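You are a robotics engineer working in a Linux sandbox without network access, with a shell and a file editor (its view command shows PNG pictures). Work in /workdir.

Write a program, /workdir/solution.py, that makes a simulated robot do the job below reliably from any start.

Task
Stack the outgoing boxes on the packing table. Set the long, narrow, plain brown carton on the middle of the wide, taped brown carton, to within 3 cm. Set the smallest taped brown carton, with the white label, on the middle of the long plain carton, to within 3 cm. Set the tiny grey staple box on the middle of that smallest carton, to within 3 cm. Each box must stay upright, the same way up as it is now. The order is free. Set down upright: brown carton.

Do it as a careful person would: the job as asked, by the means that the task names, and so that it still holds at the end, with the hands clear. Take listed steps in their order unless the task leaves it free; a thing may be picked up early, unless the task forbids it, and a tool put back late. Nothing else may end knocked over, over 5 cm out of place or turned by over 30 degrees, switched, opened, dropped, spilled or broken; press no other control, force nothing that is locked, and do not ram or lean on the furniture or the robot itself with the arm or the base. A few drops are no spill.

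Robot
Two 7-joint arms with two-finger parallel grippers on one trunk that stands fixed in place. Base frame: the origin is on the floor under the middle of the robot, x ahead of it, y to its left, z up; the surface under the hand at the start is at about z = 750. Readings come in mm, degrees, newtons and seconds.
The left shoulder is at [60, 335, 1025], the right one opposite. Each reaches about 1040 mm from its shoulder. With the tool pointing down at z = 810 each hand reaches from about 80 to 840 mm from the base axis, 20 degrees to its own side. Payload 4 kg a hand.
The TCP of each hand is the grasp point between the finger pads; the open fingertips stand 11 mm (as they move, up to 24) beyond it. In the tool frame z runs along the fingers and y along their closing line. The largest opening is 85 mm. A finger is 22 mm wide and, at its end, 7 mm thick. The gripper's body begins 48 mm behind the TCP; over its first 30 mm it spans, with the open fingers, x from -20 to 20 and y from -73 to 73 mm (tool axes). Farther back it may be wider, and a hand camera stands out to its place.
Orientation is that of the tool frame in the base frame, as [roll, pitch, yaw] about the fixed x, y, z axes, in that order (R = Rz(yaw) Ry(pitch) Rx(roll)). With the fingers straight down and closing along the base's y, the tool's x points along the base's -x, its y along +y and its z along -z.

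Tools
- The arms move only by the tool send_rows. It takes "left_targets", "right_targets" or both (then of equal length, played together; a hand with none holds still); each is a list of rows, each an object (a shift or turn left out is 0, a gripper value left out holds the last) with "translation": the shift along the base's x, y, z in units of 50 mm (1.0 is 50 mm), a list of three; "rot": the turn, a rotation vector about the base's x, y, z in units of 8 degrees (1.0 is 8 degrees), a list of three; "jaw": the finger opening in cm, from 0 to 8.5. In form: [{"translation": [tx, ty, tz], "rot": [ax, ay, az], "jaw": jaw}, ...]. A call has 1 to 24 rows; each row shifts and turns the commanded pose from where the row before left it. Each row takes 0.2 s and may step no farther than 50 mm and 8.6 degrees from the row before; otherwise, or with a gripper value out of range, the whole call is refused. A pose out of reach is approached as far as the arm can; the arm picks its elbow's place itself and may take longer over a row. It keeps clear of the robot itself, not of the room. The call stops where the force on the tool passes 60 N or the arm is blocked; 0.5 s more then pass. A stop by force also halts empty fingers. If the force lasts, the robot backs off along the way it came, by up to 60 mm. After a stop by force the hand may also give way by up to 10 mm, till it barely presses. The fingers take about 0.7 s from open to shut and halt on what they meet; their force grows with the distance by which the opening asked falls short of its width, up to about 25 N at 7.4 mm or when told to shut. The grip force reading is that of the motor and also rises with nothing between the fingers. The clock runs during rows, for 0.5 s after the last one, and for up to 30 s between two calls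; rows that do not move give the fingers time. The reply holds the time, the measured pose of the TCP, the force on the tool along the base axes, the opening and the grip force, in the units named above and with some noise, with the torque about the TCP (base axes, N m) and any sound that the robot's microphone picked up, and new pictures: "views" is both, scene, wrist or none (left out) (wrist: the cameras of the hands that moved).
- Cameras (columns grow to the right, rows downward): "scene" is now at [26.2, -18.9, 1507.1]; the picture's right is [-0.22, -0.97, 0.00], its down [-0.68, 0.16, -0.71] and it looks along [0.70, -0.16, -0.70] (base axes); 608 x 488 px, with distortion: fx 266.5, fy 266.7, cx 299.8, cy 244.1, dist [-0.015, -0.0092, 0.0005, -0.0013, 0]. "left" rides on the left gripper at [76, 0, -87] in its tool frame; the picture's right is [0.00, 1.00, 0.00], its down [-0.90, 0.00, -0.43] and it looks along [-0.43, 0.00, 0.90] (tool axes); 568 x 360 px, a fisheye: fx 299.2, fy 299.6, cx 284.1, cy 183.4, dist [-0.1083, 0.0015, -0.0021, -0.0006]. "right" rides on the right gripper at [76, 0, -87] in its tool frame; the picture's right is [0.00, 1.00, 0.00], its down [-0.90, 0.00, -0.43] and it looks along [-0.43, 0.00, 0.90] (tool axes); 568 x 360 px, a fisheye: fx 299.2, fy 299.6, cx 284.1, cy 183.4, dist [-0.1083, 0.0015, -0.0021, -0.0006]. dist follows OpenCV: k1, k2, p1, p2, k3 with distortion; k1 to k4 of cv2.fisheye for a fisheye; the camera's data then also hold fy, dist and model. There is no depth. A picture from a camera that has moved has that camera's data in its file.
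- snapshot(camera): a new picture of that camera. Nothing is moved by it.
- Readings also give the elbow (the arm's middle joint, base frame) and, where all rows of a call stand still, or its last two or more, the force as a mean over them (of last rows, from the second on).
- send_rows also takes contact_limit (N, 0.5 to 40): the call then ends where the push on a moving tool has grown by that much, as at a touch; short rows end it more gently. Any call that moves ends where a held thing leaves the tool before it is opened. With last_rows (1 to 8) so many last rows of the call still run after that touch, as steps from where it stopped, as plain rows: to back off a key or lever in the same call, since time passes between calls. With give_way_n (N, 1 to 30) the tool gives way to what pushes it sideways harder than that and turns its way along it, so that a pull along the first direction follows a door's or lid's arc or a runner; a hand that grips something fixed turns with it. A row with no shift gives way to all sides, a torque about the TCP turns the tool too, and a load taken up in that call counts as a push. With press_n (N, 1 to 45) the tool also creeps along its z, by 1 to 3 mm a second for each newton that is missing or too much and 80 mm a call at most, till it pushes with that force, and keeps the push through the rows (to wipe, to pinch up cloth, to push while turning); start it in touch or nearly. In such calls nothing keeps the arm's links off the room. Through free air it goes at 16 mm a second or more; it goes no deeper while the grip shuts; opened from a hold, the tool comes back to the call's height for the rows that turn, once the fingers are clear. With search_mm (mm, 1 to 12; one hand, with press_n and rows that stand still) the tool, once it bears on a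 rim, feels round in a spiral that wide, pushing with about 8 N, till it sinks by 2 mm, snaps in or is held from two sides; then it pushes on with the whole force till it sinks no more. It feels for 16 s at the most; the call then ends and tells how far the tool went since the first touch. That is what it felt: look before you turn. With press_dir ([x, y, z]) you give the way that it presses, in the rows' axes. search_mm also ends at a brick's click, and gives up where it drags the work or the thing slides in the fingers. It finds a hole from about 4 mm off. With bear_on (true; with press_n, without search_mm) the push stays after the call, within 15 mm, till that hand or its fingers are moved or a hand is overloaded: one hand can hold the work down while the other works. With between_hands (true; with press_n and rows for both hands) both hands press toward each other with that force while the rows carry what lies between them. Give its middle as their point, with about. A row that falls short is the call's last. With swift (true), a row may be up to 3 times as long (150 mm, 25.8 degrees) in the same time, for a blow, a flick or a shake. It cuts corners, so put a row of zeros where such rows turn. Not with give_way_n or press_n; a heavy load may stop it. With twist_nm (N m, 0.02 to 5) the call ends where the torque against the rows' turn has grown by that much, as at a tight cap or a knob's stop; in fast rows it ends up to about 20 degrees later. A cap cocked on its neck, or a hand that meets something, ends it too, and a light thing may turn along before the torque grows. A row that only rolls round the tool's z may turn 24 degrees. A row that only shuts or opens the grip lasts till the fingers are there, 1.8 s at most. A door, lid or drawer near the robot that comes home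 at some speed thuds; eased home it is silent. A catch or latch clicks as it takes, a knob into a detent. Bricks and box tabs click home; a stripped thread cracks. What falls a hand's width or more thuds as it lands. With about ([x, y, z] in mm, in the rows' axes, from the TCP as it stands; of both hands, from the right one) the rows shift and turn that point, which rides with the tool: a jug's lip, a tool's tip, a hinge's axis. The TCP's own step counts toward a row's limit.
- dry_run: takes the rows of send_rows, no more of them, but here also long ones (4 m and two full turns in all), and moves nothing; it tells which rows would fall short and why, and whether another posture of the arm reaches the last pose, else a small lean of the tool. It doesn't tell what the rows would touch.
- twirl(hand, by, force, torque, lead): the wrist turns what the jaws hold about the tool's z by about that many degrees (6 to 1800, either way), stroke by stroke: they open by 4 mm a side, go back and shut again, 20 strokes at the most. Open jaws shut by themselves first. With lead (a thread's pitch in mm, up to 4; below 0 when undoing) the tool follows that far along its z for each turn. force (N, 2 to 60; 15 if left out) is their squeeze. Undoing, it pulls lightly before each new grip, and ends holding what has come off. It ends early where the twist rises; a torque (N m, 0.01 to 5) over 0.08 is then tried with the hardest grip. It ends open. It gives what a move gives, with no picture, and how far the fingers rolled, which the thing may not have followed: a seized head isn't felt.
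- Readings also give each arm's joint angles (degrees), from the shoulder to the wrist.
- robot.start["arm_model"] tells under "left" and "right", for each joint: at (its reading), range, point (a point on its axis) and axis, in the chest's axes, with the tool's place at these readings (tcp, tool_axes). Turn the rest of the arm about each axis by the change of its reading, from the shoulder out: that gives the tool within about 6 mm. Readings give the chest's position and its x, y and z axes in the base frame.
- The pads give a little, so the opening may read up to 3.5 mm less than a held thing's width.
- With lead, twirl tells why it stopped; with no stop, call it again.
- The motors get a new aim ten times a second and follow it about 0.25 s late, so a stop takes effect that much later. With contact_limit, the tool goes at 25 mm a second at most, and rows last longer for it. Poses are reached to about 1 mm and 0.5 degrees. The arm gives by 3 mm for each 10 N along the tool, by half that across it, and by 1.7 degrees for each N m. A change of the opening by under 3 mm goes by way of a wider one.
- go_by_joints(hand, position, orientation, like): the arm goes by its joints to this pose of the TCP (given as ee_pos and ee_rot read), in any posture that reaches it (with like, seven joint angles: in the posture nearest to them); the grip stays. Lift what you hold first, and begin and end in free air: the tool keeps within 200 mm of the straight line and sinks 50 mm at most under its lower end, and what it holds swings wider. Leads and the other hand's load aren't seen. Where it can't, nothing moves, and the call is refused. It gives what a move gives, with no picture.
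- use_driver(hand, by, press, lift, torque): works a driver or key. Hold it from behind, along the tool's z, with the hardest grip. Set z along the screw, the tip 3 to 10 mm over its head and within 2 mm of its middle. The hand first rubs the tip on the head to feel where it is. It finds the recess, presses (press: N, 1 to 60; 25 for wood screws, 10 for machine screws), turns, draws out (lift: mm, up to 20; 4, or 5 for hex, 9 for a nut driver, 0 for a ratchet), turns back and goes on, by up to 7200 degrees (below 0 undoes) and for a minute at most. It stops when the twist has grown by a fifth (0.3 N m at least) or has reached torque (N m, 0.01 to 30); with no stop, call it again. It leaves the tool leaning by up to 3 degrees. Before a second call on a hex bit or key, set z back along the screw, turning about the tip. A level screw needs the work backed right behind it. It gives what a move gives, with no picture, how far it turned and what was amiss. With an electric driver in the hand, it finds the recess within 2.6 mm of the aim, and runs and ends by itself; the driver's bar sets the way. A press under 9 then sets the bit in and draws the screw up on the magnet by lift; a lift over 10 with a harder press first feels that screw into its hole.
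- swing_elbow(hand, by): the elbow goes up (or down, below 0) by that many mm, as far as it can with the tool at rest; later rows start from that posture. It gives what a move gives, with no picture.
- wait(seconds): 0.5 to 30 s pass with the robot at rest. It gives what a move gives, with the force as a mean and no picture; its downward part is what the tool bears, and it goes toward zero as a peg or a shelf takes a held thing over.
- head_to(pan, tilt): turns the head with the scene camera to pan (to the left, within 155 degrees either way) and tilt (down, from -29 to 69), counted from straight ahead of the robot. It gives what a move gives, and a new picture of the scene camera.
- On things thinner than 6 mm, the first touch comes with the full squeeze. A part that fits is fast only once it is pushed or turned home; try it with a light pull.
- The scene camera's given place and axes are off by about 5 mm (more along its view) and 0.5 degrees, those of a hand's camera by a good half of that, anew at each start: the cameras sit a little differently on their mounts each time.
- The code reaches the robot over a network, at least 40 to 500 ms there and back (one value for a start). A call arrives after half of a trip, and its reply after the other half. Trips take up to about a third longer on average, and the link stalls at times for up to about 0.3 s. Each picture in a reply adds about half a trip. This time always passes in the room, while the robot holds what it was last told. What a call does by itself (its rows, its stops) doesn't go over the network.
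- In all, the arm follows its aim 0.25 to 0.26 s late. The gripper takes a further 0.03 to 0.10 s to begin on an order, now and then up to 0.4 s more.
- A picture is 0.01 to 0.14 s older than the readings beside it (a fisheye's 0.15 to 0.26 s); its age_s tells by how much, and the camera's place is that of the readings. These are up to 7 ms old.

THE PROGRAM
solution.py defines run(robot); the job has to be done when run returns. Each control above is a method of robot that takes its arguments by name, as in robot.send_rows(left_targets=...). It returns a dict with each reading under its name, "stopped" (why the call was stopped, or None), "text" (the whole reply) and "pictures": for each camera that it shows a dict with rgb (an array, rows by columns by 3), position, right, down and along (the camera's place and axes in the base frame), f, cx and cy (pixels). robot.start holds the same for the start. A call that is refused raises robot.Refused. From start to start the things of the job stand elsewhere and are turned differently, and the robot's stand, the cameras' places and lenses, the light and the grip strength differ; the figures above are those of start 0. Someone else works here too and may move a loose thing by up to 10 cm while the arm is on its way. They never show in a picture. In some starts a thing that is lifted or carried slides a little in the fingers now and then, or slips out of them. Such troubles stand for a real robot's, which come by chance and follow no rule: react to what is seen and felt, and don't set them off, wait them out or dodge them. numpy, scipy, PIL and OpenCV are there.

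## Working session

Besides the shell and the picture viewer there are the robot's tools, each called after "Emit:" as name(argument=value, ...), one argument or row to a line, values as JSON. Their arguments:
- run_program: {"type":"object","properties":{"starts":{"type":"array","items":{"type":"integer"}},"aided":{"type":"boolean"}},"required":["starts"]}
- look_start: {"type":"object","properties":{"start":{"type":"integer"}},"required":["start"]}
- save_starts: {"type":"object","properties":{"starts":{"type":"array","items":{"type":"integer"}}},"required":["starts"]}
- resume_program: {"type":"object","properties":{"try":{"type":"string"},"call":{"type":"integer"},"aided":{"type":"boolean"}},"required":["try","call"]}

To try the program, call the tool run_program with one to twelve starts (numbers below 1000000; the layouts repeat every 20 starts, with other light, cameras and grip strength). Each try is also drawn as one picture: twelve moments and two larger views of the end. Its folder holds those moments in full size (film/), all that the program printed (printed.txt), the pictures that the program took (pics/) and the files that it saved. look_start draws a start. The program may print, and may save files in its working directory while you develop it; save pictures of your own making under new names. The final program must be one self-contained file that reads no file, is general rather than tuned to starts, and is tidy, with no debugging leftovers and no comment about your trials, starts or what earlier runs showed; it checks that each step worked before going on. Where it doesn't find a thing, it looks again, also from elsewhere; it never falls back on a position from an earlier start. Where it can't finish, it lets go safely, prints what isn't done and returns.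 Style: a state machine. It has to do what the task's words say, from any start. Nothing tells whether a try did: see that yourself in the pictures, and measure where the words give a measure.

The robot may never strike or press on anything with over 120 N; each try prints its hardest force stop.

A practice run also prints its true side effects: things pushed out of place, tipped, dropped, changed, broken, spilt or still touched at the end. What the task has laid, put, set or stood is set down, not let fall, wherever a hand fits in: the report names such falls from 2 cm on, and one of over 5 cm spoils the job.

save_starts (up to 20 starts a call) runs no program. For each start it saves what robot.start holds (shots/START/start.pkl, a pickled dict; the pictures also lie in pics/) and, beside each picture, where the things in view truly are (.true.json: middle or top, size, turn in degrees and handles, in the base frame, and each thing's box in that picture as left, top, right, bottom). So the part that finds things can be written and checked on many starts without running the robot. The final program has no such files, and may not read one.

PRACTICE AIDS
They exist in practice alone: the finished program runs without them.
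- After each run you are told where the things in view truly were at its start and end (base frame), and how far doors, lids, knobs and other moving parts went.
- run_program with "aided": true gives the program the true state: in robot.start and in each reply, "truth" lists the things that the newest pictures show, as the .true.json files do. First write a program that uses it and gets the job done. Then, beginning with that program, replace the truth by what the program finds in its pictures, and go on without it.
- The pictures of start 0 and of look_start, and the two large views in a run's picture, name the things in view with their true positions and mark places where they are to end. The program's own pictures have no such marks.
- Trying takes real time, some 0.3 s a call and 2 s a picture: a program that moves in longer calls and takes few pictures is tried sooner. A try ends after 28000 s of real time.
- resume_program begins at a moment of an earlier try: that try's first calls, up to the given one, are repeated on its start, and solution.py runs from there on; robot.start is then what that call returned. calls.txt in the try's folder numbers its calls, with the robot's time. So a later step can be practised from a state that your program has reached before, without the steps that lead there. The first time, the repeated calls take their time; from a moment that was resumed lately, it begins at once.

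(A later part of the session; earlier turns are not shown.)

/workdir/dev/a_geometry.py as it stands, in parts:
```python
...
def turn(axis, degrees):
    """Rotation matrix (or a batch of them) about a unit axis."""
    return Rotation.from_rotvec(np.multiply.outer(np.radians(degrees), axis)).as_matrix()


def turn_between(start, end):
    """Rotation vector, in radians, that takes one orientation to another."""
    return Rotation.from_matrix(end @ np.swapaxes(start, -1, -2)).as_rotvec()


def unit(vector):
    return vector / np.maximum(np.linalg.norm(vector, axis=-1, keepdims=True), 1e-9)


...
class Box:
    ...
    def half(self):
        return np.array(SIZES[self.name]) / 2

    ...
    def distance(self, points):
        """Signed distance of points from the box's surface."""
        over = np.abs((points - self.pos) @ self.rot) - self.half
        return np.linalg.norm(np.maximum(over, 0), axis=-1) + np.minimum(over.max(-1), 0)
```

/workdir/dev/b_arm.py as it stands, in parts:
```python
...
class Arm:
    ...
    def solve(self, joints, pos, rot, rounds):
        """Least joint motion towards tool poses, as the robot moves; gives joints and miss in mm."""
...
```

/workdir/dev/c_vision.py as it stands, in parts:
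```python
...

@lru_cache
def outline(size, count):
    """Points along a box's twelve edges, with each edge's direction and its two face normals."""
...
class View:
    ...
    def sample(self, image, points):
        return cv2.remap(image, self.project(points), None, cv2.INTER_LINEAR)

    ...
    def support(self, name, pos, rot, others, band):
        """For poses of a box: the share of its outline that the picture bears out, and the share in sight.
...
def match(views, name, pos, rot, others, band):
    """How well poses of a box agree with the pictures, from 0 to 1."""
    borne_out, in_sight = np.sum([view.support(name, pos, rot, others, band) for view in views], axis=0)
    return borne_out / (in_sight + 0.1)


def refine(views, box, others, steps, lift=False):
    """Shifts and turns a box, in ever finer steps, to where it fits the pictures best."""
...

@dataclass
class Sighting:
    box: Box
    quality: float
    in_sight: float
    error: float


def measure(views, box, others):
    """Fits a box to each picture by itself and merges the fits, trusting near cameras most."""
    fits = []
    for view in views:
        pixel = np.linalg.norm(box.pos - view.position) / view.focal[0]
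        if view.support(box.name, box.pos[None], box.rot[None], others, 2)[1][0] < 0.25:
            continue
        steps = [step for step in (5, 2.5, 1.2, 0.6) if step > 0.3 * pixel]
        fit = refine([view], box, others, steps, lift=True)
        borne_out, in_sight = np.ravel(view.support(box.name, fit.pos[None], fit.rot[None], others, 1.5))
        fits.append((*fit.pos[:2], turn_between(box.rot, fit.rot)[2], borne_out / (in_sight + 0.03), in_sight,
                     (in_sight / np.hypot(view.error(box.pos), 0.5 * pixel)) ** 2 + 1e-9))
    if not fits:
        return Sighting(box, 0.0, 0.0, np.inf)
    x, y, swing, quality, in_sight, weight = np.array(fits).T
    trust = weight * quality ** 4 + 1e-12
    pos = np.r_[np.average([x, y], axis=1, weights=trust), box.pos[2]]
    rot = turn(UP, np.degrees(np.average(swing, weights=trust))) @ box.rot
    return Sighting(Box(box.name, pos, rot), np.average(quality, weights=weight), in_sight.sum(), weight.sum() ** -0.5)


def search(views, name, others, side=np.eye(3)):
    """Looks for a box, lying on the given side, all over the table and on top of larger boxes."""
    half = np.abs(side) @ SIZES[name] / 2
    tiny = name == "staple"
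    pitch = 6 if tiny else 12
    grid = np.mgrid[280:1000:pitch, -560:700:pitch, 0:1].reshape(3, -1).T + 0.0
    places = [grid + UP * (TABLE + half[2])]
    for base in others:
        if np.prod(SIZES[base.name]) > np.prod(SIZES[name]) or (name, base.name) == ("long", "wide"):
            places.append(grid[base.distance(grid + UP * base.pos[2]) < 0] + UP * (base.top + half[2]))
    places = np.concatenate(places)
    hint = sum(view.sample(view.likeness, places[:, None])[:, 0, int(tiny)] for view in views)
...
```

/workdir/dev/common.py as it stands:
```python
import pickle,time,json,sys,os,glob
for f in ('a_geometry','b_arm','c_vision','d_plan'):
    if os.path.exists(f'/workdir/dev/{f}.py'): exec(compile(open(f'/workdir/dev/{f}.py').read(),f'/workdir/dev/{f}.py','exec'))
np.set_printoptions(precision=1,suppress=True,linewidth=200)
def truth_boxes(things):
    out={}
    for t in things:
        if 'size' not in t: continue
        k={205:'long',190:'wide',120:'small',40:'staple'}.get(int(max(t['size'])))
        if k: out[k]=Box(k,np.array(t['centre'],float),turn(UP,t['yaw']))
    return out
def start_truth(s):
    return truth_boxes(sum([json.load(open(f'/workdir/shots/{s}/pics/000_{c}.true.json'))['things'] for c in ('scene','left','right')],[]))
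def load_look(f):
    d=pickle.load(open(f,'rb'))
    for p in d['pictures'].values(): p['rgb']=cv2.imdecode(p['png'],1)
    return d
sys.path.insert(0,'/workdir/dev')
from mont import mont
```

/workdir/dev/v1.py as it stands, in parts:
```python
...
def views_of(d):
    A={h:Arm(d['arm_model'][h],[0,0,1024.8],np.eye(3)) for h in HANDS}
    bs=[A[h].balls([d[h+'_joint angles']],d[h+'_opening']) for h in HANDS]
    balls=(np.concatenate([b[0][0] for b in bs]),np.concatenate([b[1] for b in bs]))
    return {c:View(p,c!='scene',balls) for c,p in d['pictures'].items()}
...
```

View /workdir/pics/w.png

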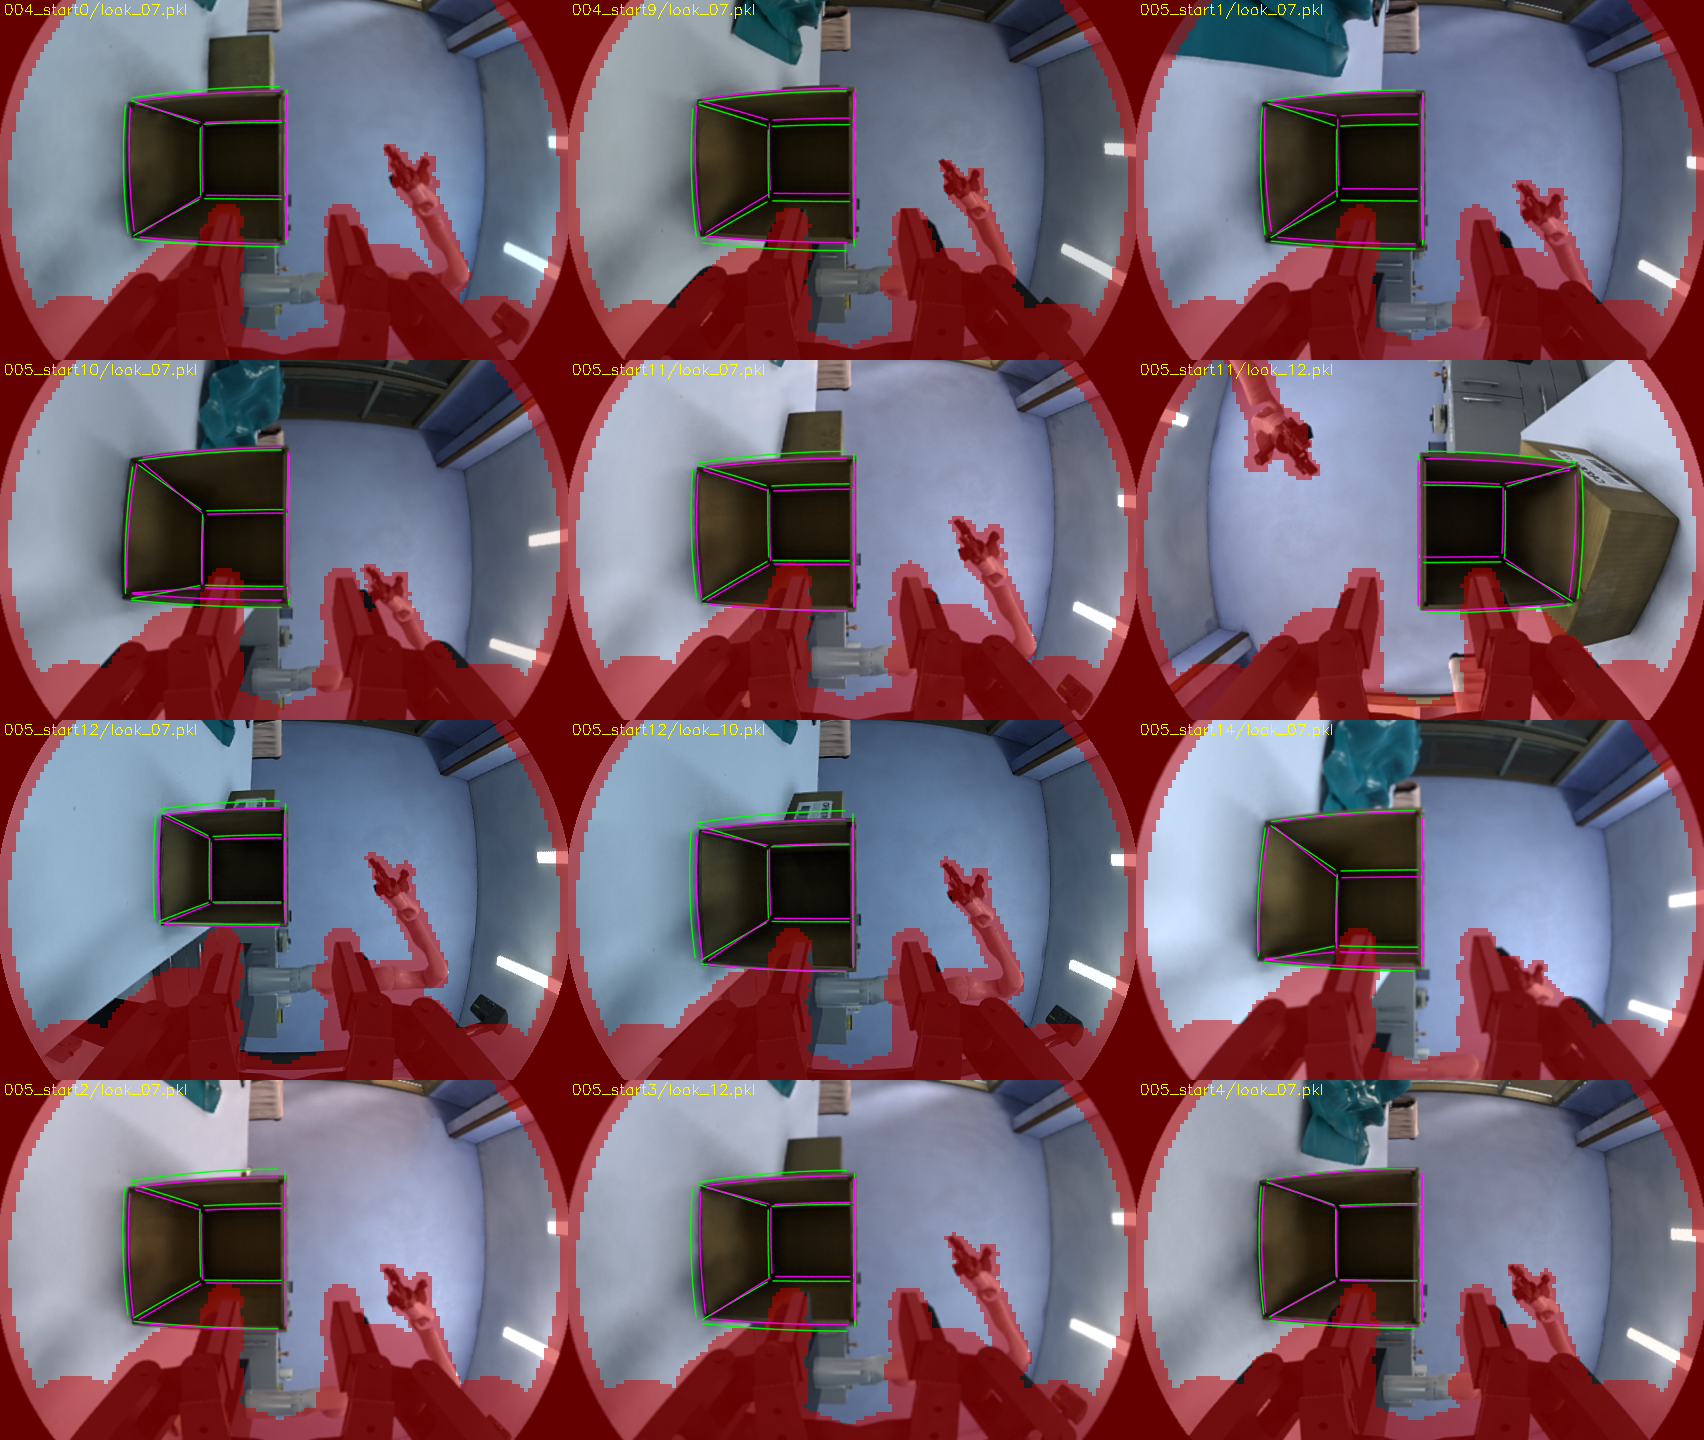

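```bash
cd /workdir; python3 - <<'EOF'
s=open('dev/c_vision.py').read()
head=s[:s.index("@dataclass\nclass Sighting")]
tail='''@dataclass
class Sighting:
    """A box as measured: how well it fits, how much of it shows, and how far off it may be."""
    box: Box
    quality: float = 0.0
    in_sight: float = 0.0
    error: float = np.inf

    @property
    def score(self):
        return self.quality * self.in_sight / (self.in_sight + 0.15)


def measure(views, box, others):
    """Fits a box to each picture by itself and merges the fits, each by what its camera can tell."""
    fits, certainty, pull = [], 1e-9 * np.eye(3), np.zeros(3)
    for view in views:
        if view.support(box.name, box.pos[None], box.rot[None], others, 2)[1][0] < 0.25:
            continue
        pixel = np.linalg.norm(box.pos - view.position) / view.focal[0]
        fit = refine([view], box, others, [step for step in (5, 2.5, 1.2, 0.6) if step > 0.3 * pixel], lift=True)
        borne_out, in_sight = np.ravel(view.support(box.name, fit.pos[None], fit.rot[None], others, 1.5))
        quality, error = borne_out / (in_sight + 0.03), np.hypot(view.error(box.pos), 0.5 * pixel)
        ray = unit(box.pos - view.position)
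        level = ray * [1, 1, 0]
        trust = (in_sight / error) ** 2 * min(quality / 0.6, 1) ** 4
        weight = trust * (np.diag([1, 1, 0.03 + ray[2] ** 2]) - 0.95 * np.outer(level, level))
        certainty = certainty + weight
        pull += weight @ np.r_[fit.pos[:2] - box.pos[:2], turn_between(box.rot, fit.rot)[2]]
        fits.append((quality, in_sight, in_sight / error + 1e-9))
    if not fits:
        return Sighting(box)
    x, y, swing = np.linalg.solve(certainty, pull)
    quality, in_sight, weight = np.array(fits).T
    return Sighting(Box(box.name, box.pos + [x, y, 0], turn(UP, np.degrees(swing)) @ box.rot),
                    np.average(quality, weights=weight), in_sight.sum(),
                    np.sqrt(np.trace(np.linalg.inv(certainty)[:2, :2])))


def likely_places(views, name, half, others, pitch, around):
    """Places on the table, or on a larger box, that show the colour of this box in all pictures."""
    colour = int(name == "staple")
    grid = np.mgrid[280:1000:pitch, -560:700:pitch, 0:1].reshape(3, -1).T + 0.0
    if around is not None:
        grid = grid[np.linalg.norm(grid[:, :2] - around[:2], axis=1) < 140]
    places = [grid + UP * (TABLE + half[2])]
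    for base in others:
        if list(SIZES).index(base.name) < list(SIZES).index(name):
            places.append(grid[base.distance(grid + UP * base.pos[2]) < 0] + UP * (base.top + half[2]))
    places = np.concatenate(places)
    for other in others:
        places = places[other.distance(places) > half.min() - 6]
    if len(places):
        places = places[sum(view.sample(view.likeness, places[:, None])[:, 0, colour] for view in views) > 0.3]
    if not len(places):
        return places
    probes = places[:, None] + CORNERS * half.min() * 0.5
    alike = seen = 0
    for view in views:
        visible = view.in_sight(probes, others)
        alike = alike + (view.sample(view.likeness, probes)[..., colour] * visible).sum(1)
        seen = seen + visible.sum(1)
    likeness = alike / (seen + 2)
    chosen = np.argsort(-likeness)[:700 if around is None else 200]
    return places[chosen[likeness[chosen] > 0.3]]


def search(views, name, others, around=None, side=np.eye(3)):
    """Sightings of a box, lying on the given side, near a place or anywhere on the table."""
    pitch, twist = (6, 20) if name == "staple" else (12, 12)
    places = likely_places(views, name, np.abs(side) @ SIZES[name] / 2, others, pitch, around)
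    if not len(places):
        return []
    turns = turn(UP, np.arange(0, 180, twist)) @ side
    scores = np.array([match(views, name, places, np.broadcast_to(rot, (len(places), 3, 3)), others, 0.75 * pitch)
                       for rot in turns])
    best, found = scores.max(0), []
    while len(found) < 3 and best.max() > max(0.25, 0.75 * scores.max()):
        index = best.argmax()
        box = refine(views, Box(name, places[index], turns[scores[:, index].argmax()]), others, (pitch / 2,))
        found.append(measure(views, box, others))
        best[np.linalg.norm(places - places[index], axis=1) < 2.5 * pitch] = 0
    return found


def track(views, name, old, others):
    """Finds a box where it was, else nearby, else anywhere."""
    best, bonus = Sighting(old), 0.0
    if old is not None:
        best, bonus = measure(views, old, others), 0.04
    for around in ([] if old is None else [old.pos]) + [None]:
        for found in search(views, name, others, around):
            if found.score > max(best.score + bonus, FAIR_FIT):
                best, bonus = found, 0.0
        if best.score > GOOD_FIT:
            break
    return best
'''
head=head.replace("@lru_cache\ndef outline","FAIR_FIT, GOOD_FIT = 0.36, 0.48\n\n\n@lru_cache\ndef outline")
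open('dev/c_vision.py','w').write(head+tail)
EOF
cat > dev/v7.py <<'EOF'
exec(open('dev/v1.py').read().split("if __name__")[0])
import collections
rng=np.random.default_rng(0); S=collections.defaultdict(list)
fs=sorted(glob.glob('runs/005*/look_*.pkl'))[int(sys.argv[1])::4]
for f in fs:
    d=load_look(f)
    if d['tag'].split()[0] in ('lost','lifted'): continue
    T=truth_boxes(d['truth']); V=list(views_of(d).values())
    tag=d['tag'].split()
    held=[] if tag[0]!='over' else [tag[1]]+(['staple'] if tag[1]=='small' else [])
    for n,t in T.items():
        if n in held: continue
        O=[b for b in T.values() if b is not t]
        g=Box(n,t.pos+np.r_[rng.normal(0,4,2),0],turn(UP,rng.normal(0,2))@t.rot)
        t0=time.time(); s=track(V,n,g,O); t0=time.time()-t0
        a=rng.uniform(0,6.28); r=rng.uniform(25,100)
        w=track(V,n,Box(n,t.pos+np.r_[r*np.cos(a),r*np.sin(a),0],t.rot),O)
        key=(d['tag'] if n in tag or tag[0]=='over' else tag[0],n,'up' if t.foot>760 else 'under' if any(o.foot>t.top-5 and np.linalg.norm(o.pos[:2]-t.pos[:2])<30 for o in O) else '')
        S[key].append((np.linalg.norm(s.box.pos-t.pos),abs(s.box.yaw-t.yaw+90)%180-90,s.score,s.error,np.linalg.norm(w.box.pos-t.pos),t0,f))
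pickle.dump(dict(S),open(f'/tmp/v5_{sys.argv[1]}.pkl','wb'))
EOF
cat > dev/v7s.py <<'EOF'
import pickle,numpy as np,collections
np.set_printoptions(precision=2,suppress=True,linewidth=200)
S=collections.defaultdict(list)
for i in (0,1):
    for k,v in pickle.load(open(f'/tmp/v5_{i}.pkl','rb')).items(): S[k]+=v
for k in sorted(S):
    A=np.array([r[:6] for r in S[k]])
    print('%-26s n%3d err'%(' '.join(k),len(A)),np.percentile(A[:,0],[50,100]).round(1),'yaw',np.abs(A[:,1]).max().round(1),'q',np.percentile(A[:,2],[0,50]),'sig',np.median(A[:,3]).round(1),'moved err',np.percentile(A[:,4],[50,100]).round(0),'t%.1f'%A[:,5].mean(),S[k][A[:,4].argmax()][6][9:] if A[:,4].max()>15 else '')
EOF
export OMP_NUM_THREADS=1 OPENBLAS_NUM_THREADS=1; (timeout 570 python3 dev/v7.py 0 & timeout 570 python3 dev/v7.py 1; wait); python3 dev/v7s.py
```

```text
hover long                 n 12 err [ 5.7 13.7] yaw 0.5 q [0.64 0.67] sig 9.0 moved err [ 6. 13.] t0.8 
hover long up              n  2 err [2.8 4.2] yaw 0.1 q [0.61 0.63] sig 7.6 moved err [3. 4.] t1.0 
hover small                n 12 err [4.2 9.1] yaw 0.5 q [0.53 0.61] sig 7.5 moved err [ 4. 11.] t0.7 
hover small under          n  6 err [3.2 8.6] yaw 0.3 q [0.5  0.56] sig 8.0 moved err [3. 9.] t0.8 
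hover staple up            n  8 err [2.  5.9] yaw 6.9 q [0.45 0.46] sig 8.4 moved err [2. 6.] t2.0 
hover wide                 n 18 err [3.9 8.6] yaw 1.1 q [0.57 0.62] sig 6.8 moved err [4. 9.] t0.9 
hover wide under           n  2 err [2.3 4.4] yaw 0.6 q [0.58 0.63] sig 9.6 moved err [3. 5.] t1.0 
hover long long            n  6 err [2.4 4.8] yaw 0.1 q [0.67 0.7 ] sig 6.0 moved err [2. 5.] t1.0 
hover small small under    n  2 err [1.9 1.9] yaw 0.6 q [0.59 0.62] sig 5.3 moved err [2. 2.] t0.8 
hover staple staple        n 12 err [2.1 5.5] yaw 1.4 q [0.53 0.6 ] sig 4.6 moved err [2. 6.] t0.5 
near long                  n  9 err [ 5.5 14.6] yaw 0.6 q [0.63 0.66] sig 9.9 moved err [ 6. 16.] t0.8 start7/look_06.pkl
near long up               n  9 err [6.7 9. ] yaw 0.8 q [0.59 0.64] sig 9.3 moved err [ 8. 13.] t0.8 
near small                 n  9 err [ 8.  11.9] yaw 0.5 q [0.51 0.56] sig 8.4 moved err [ 8. 12.] t0.8 
near small under           n  3 err [3.  6.3] yaw 0.5 q [0.51 0.51] sig 7.9 moved err [3. 7.] t0.7 
near staple up             n 12 err [2.7 6.4] yaw 3.7 q [0.48 0.55] sig 5.9 moved err [3. 6.] t0.9 
near wide                  n 11 err [ 7.2 10.1] yaw 0.6 q [0.56 0.65] sig 7.4 moved err [ 6. 10.] t0.8 
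near wide under            n 10 err [ 7.8 13.8] yaw 0.8 q [0.47 0.5 ] sig 15.8 moved err [ 8. 14.] t1.2 
near long long             n  2 err [4.5 4.5] yaw 1.5 q [0.61 0.66] sig 8.0 moved err [2. 2.] t1.7 
near long long up          n  1 err [0.8 0.8] yaw 0.5 q [0.69 0.69] sig 6.5 moved err [3. 3.] t1.1 
near small small under     n  9 err [3.6 8.4] yaw 0.6 q [0.43 0.59] sig 3.9 moved err [3. 6.] t1.0 
near staple staple         n  9 err [1.8 4.3] yaw 1.6 q [0.52 0.61] sig 3.9 moved err [2. 5.] t0.6 
over long small under      n 11 err [4.3 8.8] yaw 1.0 q [0.5  0.55] sig 7.8 moved err [4. 9.] t0.6 
over long staple up        n 11 err [2.7 8.2] yaw 3.3 q [0.44 0.56] sig 8.5 moved err [3. 8.] t0.9 
over long wide under       n 11 err [ 5.4 10.9] yaw 0.8 q [0.5  0.57] sig 11.2 moved err [ 5. 10.] t1.1 
over small long up         n  6 err [3. 9.] yaw 0.7 q [0.6  0.62] sig 8.7 moved err [3. 9.] t0.9 
over small wide under      n  6 err [9.2 9.9] yaw 2.2 q [0.5  0.61] sig 14.8 moved err [ 8. 11.] t0.7 
over staple long           n  6 err [5.4 9. ] yaw 0.7 q [0.59 0.63] sig 17.8 moved err [6. 9.] t0.6 
over staple small under    n  6 err [ 3.  11.1] yaw 5.2 q [0.44 0.64] sig 5.4 moved err [ 3. 10.] t1.1 
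over staple wide           n  6 err [5.6 9.1] yaw 0.8 q [0.57 0.62] sig 7.8 moved err [6. 9.] t0.8 
survey long                n 19 err [3.2 5.2] yaw 0.6 q [0.65 0.67] sig 6.5 moved err [3. 6.] t0.9 
survey long up             n  9 err [3.1 4.5] yaw 0.8 q [0.58 0.64] sig 7.6 moved err [3. 5.] t1.1 
survey small               n  6 err [3.9 5.9] yaw 0.7 q [0.55 0.59] sig 6.3 moved err [4. 6.] t0.7 
survey small under         n 20 err [2.3 7.1] yaw 0.9 q [0.53 0.58] sig 6.4 moved err [2. 7.] t0.7 
survey small up            n  2 err [3.3 4.7] yaw 0.3 q [0.59 0.6 ] sig 8.4 moved err [3. 5.] t1.2 
survey staple              n  6 err [3.7 7.1] yaw 1.3 q [0.62 0.65] sig 6.7 moved err [4. 7.] t0.5 
survey staple up           n 22 err [2.4 6.4] yaw 13.3 q [0.44 0.49] sig 8.0 moved err [3. 6.] t1.5 
survey wide                n 19 err [3.7 6.8] yaw 0.8 q [0.6  0.63] sig 6.1 moved err [4. 7.] t0.8 
survey wide under          n  9 err [2.9 4.9] yaw 0.5 q [0.52 0.64] sig 10.0 moved err [2. 5.] t0.9 
```

```bash
cd /workdir; cut -c1-330 runs/005_start11/log.txt | sed -n 1,62p; echo; cut -c1-300 runs/005_start3/log.txt | grep -B3 -A1 LOST
```

```text
  5.8 home True [440.1, 390.1, 1190.2] [0.1, -0.4, 0.0] 85.3 0.1  ['labe120[543.0, -337.0, 780.0] y-90 t0', 'labe190[574.0, -93.0, 797.0] y-116 t0', 'open205[480.0, 165.0, 807.0] y-90 t0', 'stap40[836.0, -101.0, 759.0] y161 t0']
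 10.2 home True [439.9, -390.2, 1189.6] [-0.5, 0.5, -0.5] 85.4 0.2  []
 10.2 look survey   []
plan staple right 4.3078319652792105
 22.6 hover True [770.1, -78.6, 974.0] [-0.3, 0.3, 0.0] 85.4 0.0  ['mobi73[1008.0, -206.0, 754.0] y-102 t0', 'orde215[1078.0, -27.0, 756.0] y-102 t0']
 23.6 look hover staple   []
 25.8 near True [797.7, -89.2, 834.8] [-0.2, 0.3, 0.4] 62.3 0.1  []
 25.8 look near staple   []
 29.5 in True [827.5, -98.5, 779.5] [0.7, -0.2, 0.3] 62.3 0.0  ['oran156[1269.0, -99.0, 780.0] y-80 t0', 'pen142[1140.0, -400.0, 755.0] y0 t0']
 30.6 shut [828.2, -98.5, 779.2] [0.4, -0.6, -0.6] 30.0 31.0  []
 32.5 lift True [828.6, -97.7, 869.5] [0.1, 0.9, 0.2] 30.0 30.7  ['stap40[837.0, -100.0, 848.0] y161 t0']
 32.5 look lifted staple   ['stap40[837.0, -101.0, 848.0] y161 t0']
 37.1 over True [534.5, -334.9, 869.1] [-1.3, -0.5, -0.5] 30.0 30.7  ['stap40[543.0, -338.0, 848.0] y161 t0']
 37.1 look over staple   []
 40.3 down False [535.1, -335.2, 840.0] [-1.4, 0.3, 2.1] 30.0 30.6 stopped in row 11 (right hand): the force on the tool changed by as much as was asked; the commanded pose now lies on the row's line, as far along as  ['stap40[543.0, -338.0, 819.0] y161 t0']
 43.2 out [503.5, -324.1, 896.8] [0.2, 0.9, 0.3] 62.1 0.1  []
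 52.7 home True [440.3, -390.3, 1189.9] [0.3, 0.5, -0.4] 62.1 0.0  []
 52.7 look survey   []
plan long left -0.017373619984670685
 59.8 hover True [448.1, 340.5, 973.9] [-0.8, 0.5, 1.1] 85.3 0.1  []
 61.0 look hover long   []
 63.0 near True [449.6, 341.4, 862.3] [0.2, -0.3, 0.9] 41.9 0.1  []
 63.0 look near long   []
 67.9 in True [479.0, 250.5, 864.1] [-0.9, -0.3, 0.4] 41.9 0.0  []
 69.0 shut [478.8, 250.8, 864.0] [-1.0, 0.3, -0.2] 3.0 26.2  ['open205[480.0, 166.0, 808.0] y-90 t0']
 71.4 lift True [479.8, 251.4, 986.4] [0.0, -0.2, -1.3] 3.0 26.0  ['open205[479.0, 139.0, 930.0] y-90 t0']
 71.4 look lifted long   []
 74.9 over True [574.2, -5.5, 985.6] [0.3, -0.6, -1.3] 3.0 26.2  ['open205[573.0, -118.0, 929.0] y-90 t1']
 74.9 look over long   []
 78.1 down False [574.3, -6.2, 957.5] [0.2, 0.5, -0.2] 3.0 26.3 stopped in row 11 (left hand): the force on the tool changed by as much as was asked; the commanded pose now lies on the row's line, as far along as t ['open205[574.0, -120.0, 902.0] y-90 t0']
 81.2 out [540.3, 83.5, 957.4] [1.0, -0.4, -1.2] 41.7 0.1  ['open205[574.0, -119.0, 902.0] y-90 t0']
 86.0 home True [439.6, 390.2, 1190.0] [-0.2, -1.0, 0.8] 41.7 0.1  []
 86.0 look survey   []
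plan long left -0.017373619984670685
104.5 hover True [606.2, 56.7, 1069.0] [0.4, -0.3, -0.5] 41.7 0.1  []
105.3 look hover long   []
107.3 near True [606.2, 54.3, 956.9] [-0.1, -0.3, -0.3] 41.7 0.1  []
107.3 look near long   []
112.2 in True [572.1, -32.0, 957.8] [0.3, -0.5, -0.1] 41.7 0.0  []
113.5 shut [572.1, -31.9, 957.5] [0.2, -0.2, 0.6] 2.8 25.6  []
115.2 lift True [574.2, -32.4, 987.9] [0.3, -0.3, -1.1] 3.2 25.4  ['open205[576.0, -120.0, 932.0] y-90 t0']
115.2 look lifted long   ['open205[576.0, -120.0, 933.0] y-90 t0']
117.0 over True [573.6, -7.1, 987.4] [0.1, 1.6, -0.5] 3.2 25.7  ['open205[575.0, -95.0, 932.0] y-90 t0']
117.0 look over long   []
120.1 down False [574.0, -6.0, 957.6] [-0.2, -0.5, -0.1] 2.5 25.6 stopped in row 11 (left hand): the force on the tool changed by as much as was asked; the commanded pose now lies on the row's line, as far along as t ['open205[575.0, -94.0, 902.0] y-90 t0']
123.2 out [608.0, 82.4, 957.1] [0.3, 0.4, 1.0] 42.0 0.1  []
138.5 home True [440.4, 389.4, 1189.8] [0.6, 0.2, 0.4] 42.0 0.1  []
138.5 look survey   []
plan small right 0.006635853209608289
150.3 hover True [543.3, -337.0, 1069.4] [0.5, 0.0, 0.4] 62.1 0.1  []
151.3 look hover small   []
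153.8 near True [541.1, -337.4, 862.7] [-0.1, 0.3, -1.1] 84.7 0.2  []
153.8 look near small   []
157.7 in True [542.4, -338.1, 791.7] [0.6, -0.2, -0.5] 84.7 0.0  []
159.3 shut [542.8, -338.1, 792.5] [-0.1, -0.6, -0.4] 68.5 30.0  []
162.5 lift True [541.3, -338.5, 1030.8] [-0.1, -0.5, -1.9] 68.5 30.4  ['labe120[541.0, -338.0, 998.0] y-90 t0', 'stap40[540.0, -339.0, 1037.0] y161 t0']
162.5 look lifted small   ['labe120[542.0, -338.0, 998.0] y-90 t0']
166.0 over True [575.9, -94.8, 1031.7] [-0.2, -0.4, 2.7] 68.5 30.4  ['labe120[576.0, -96.0, 988.0] y-90 t0', 'open205[575.0, -93.0, 901.0] y-90 t0', 'stap40[575.0, -97.0, 1027.0] y161 t0']
166.0 look over small   ['open205[575.0, -93.0, 902.0] y-90 t0']
167.4 down False [575.4, -94.5, 1032.5] [0.4, 0.1, 1.4] 68.5 30.9 stopped in row 2 (right hand): the force on the tool changed by as much as was asked; the commanded pose now lies on the row's line, as far along as t ['labe120[575.0, -96.0, 989.0] y-90 t0', 'stap40[574.0, -96.0, 1028.0] y161 t0']
170.3 out [574.0, -95.0, 1101.4] [-0.1, -0.2, -0.4] 85.0 0.0  []
183.0 home True [439.7, -389.8, 1189.7] [0.7, 0.3, -0.6] 85.0 0.0  []
```

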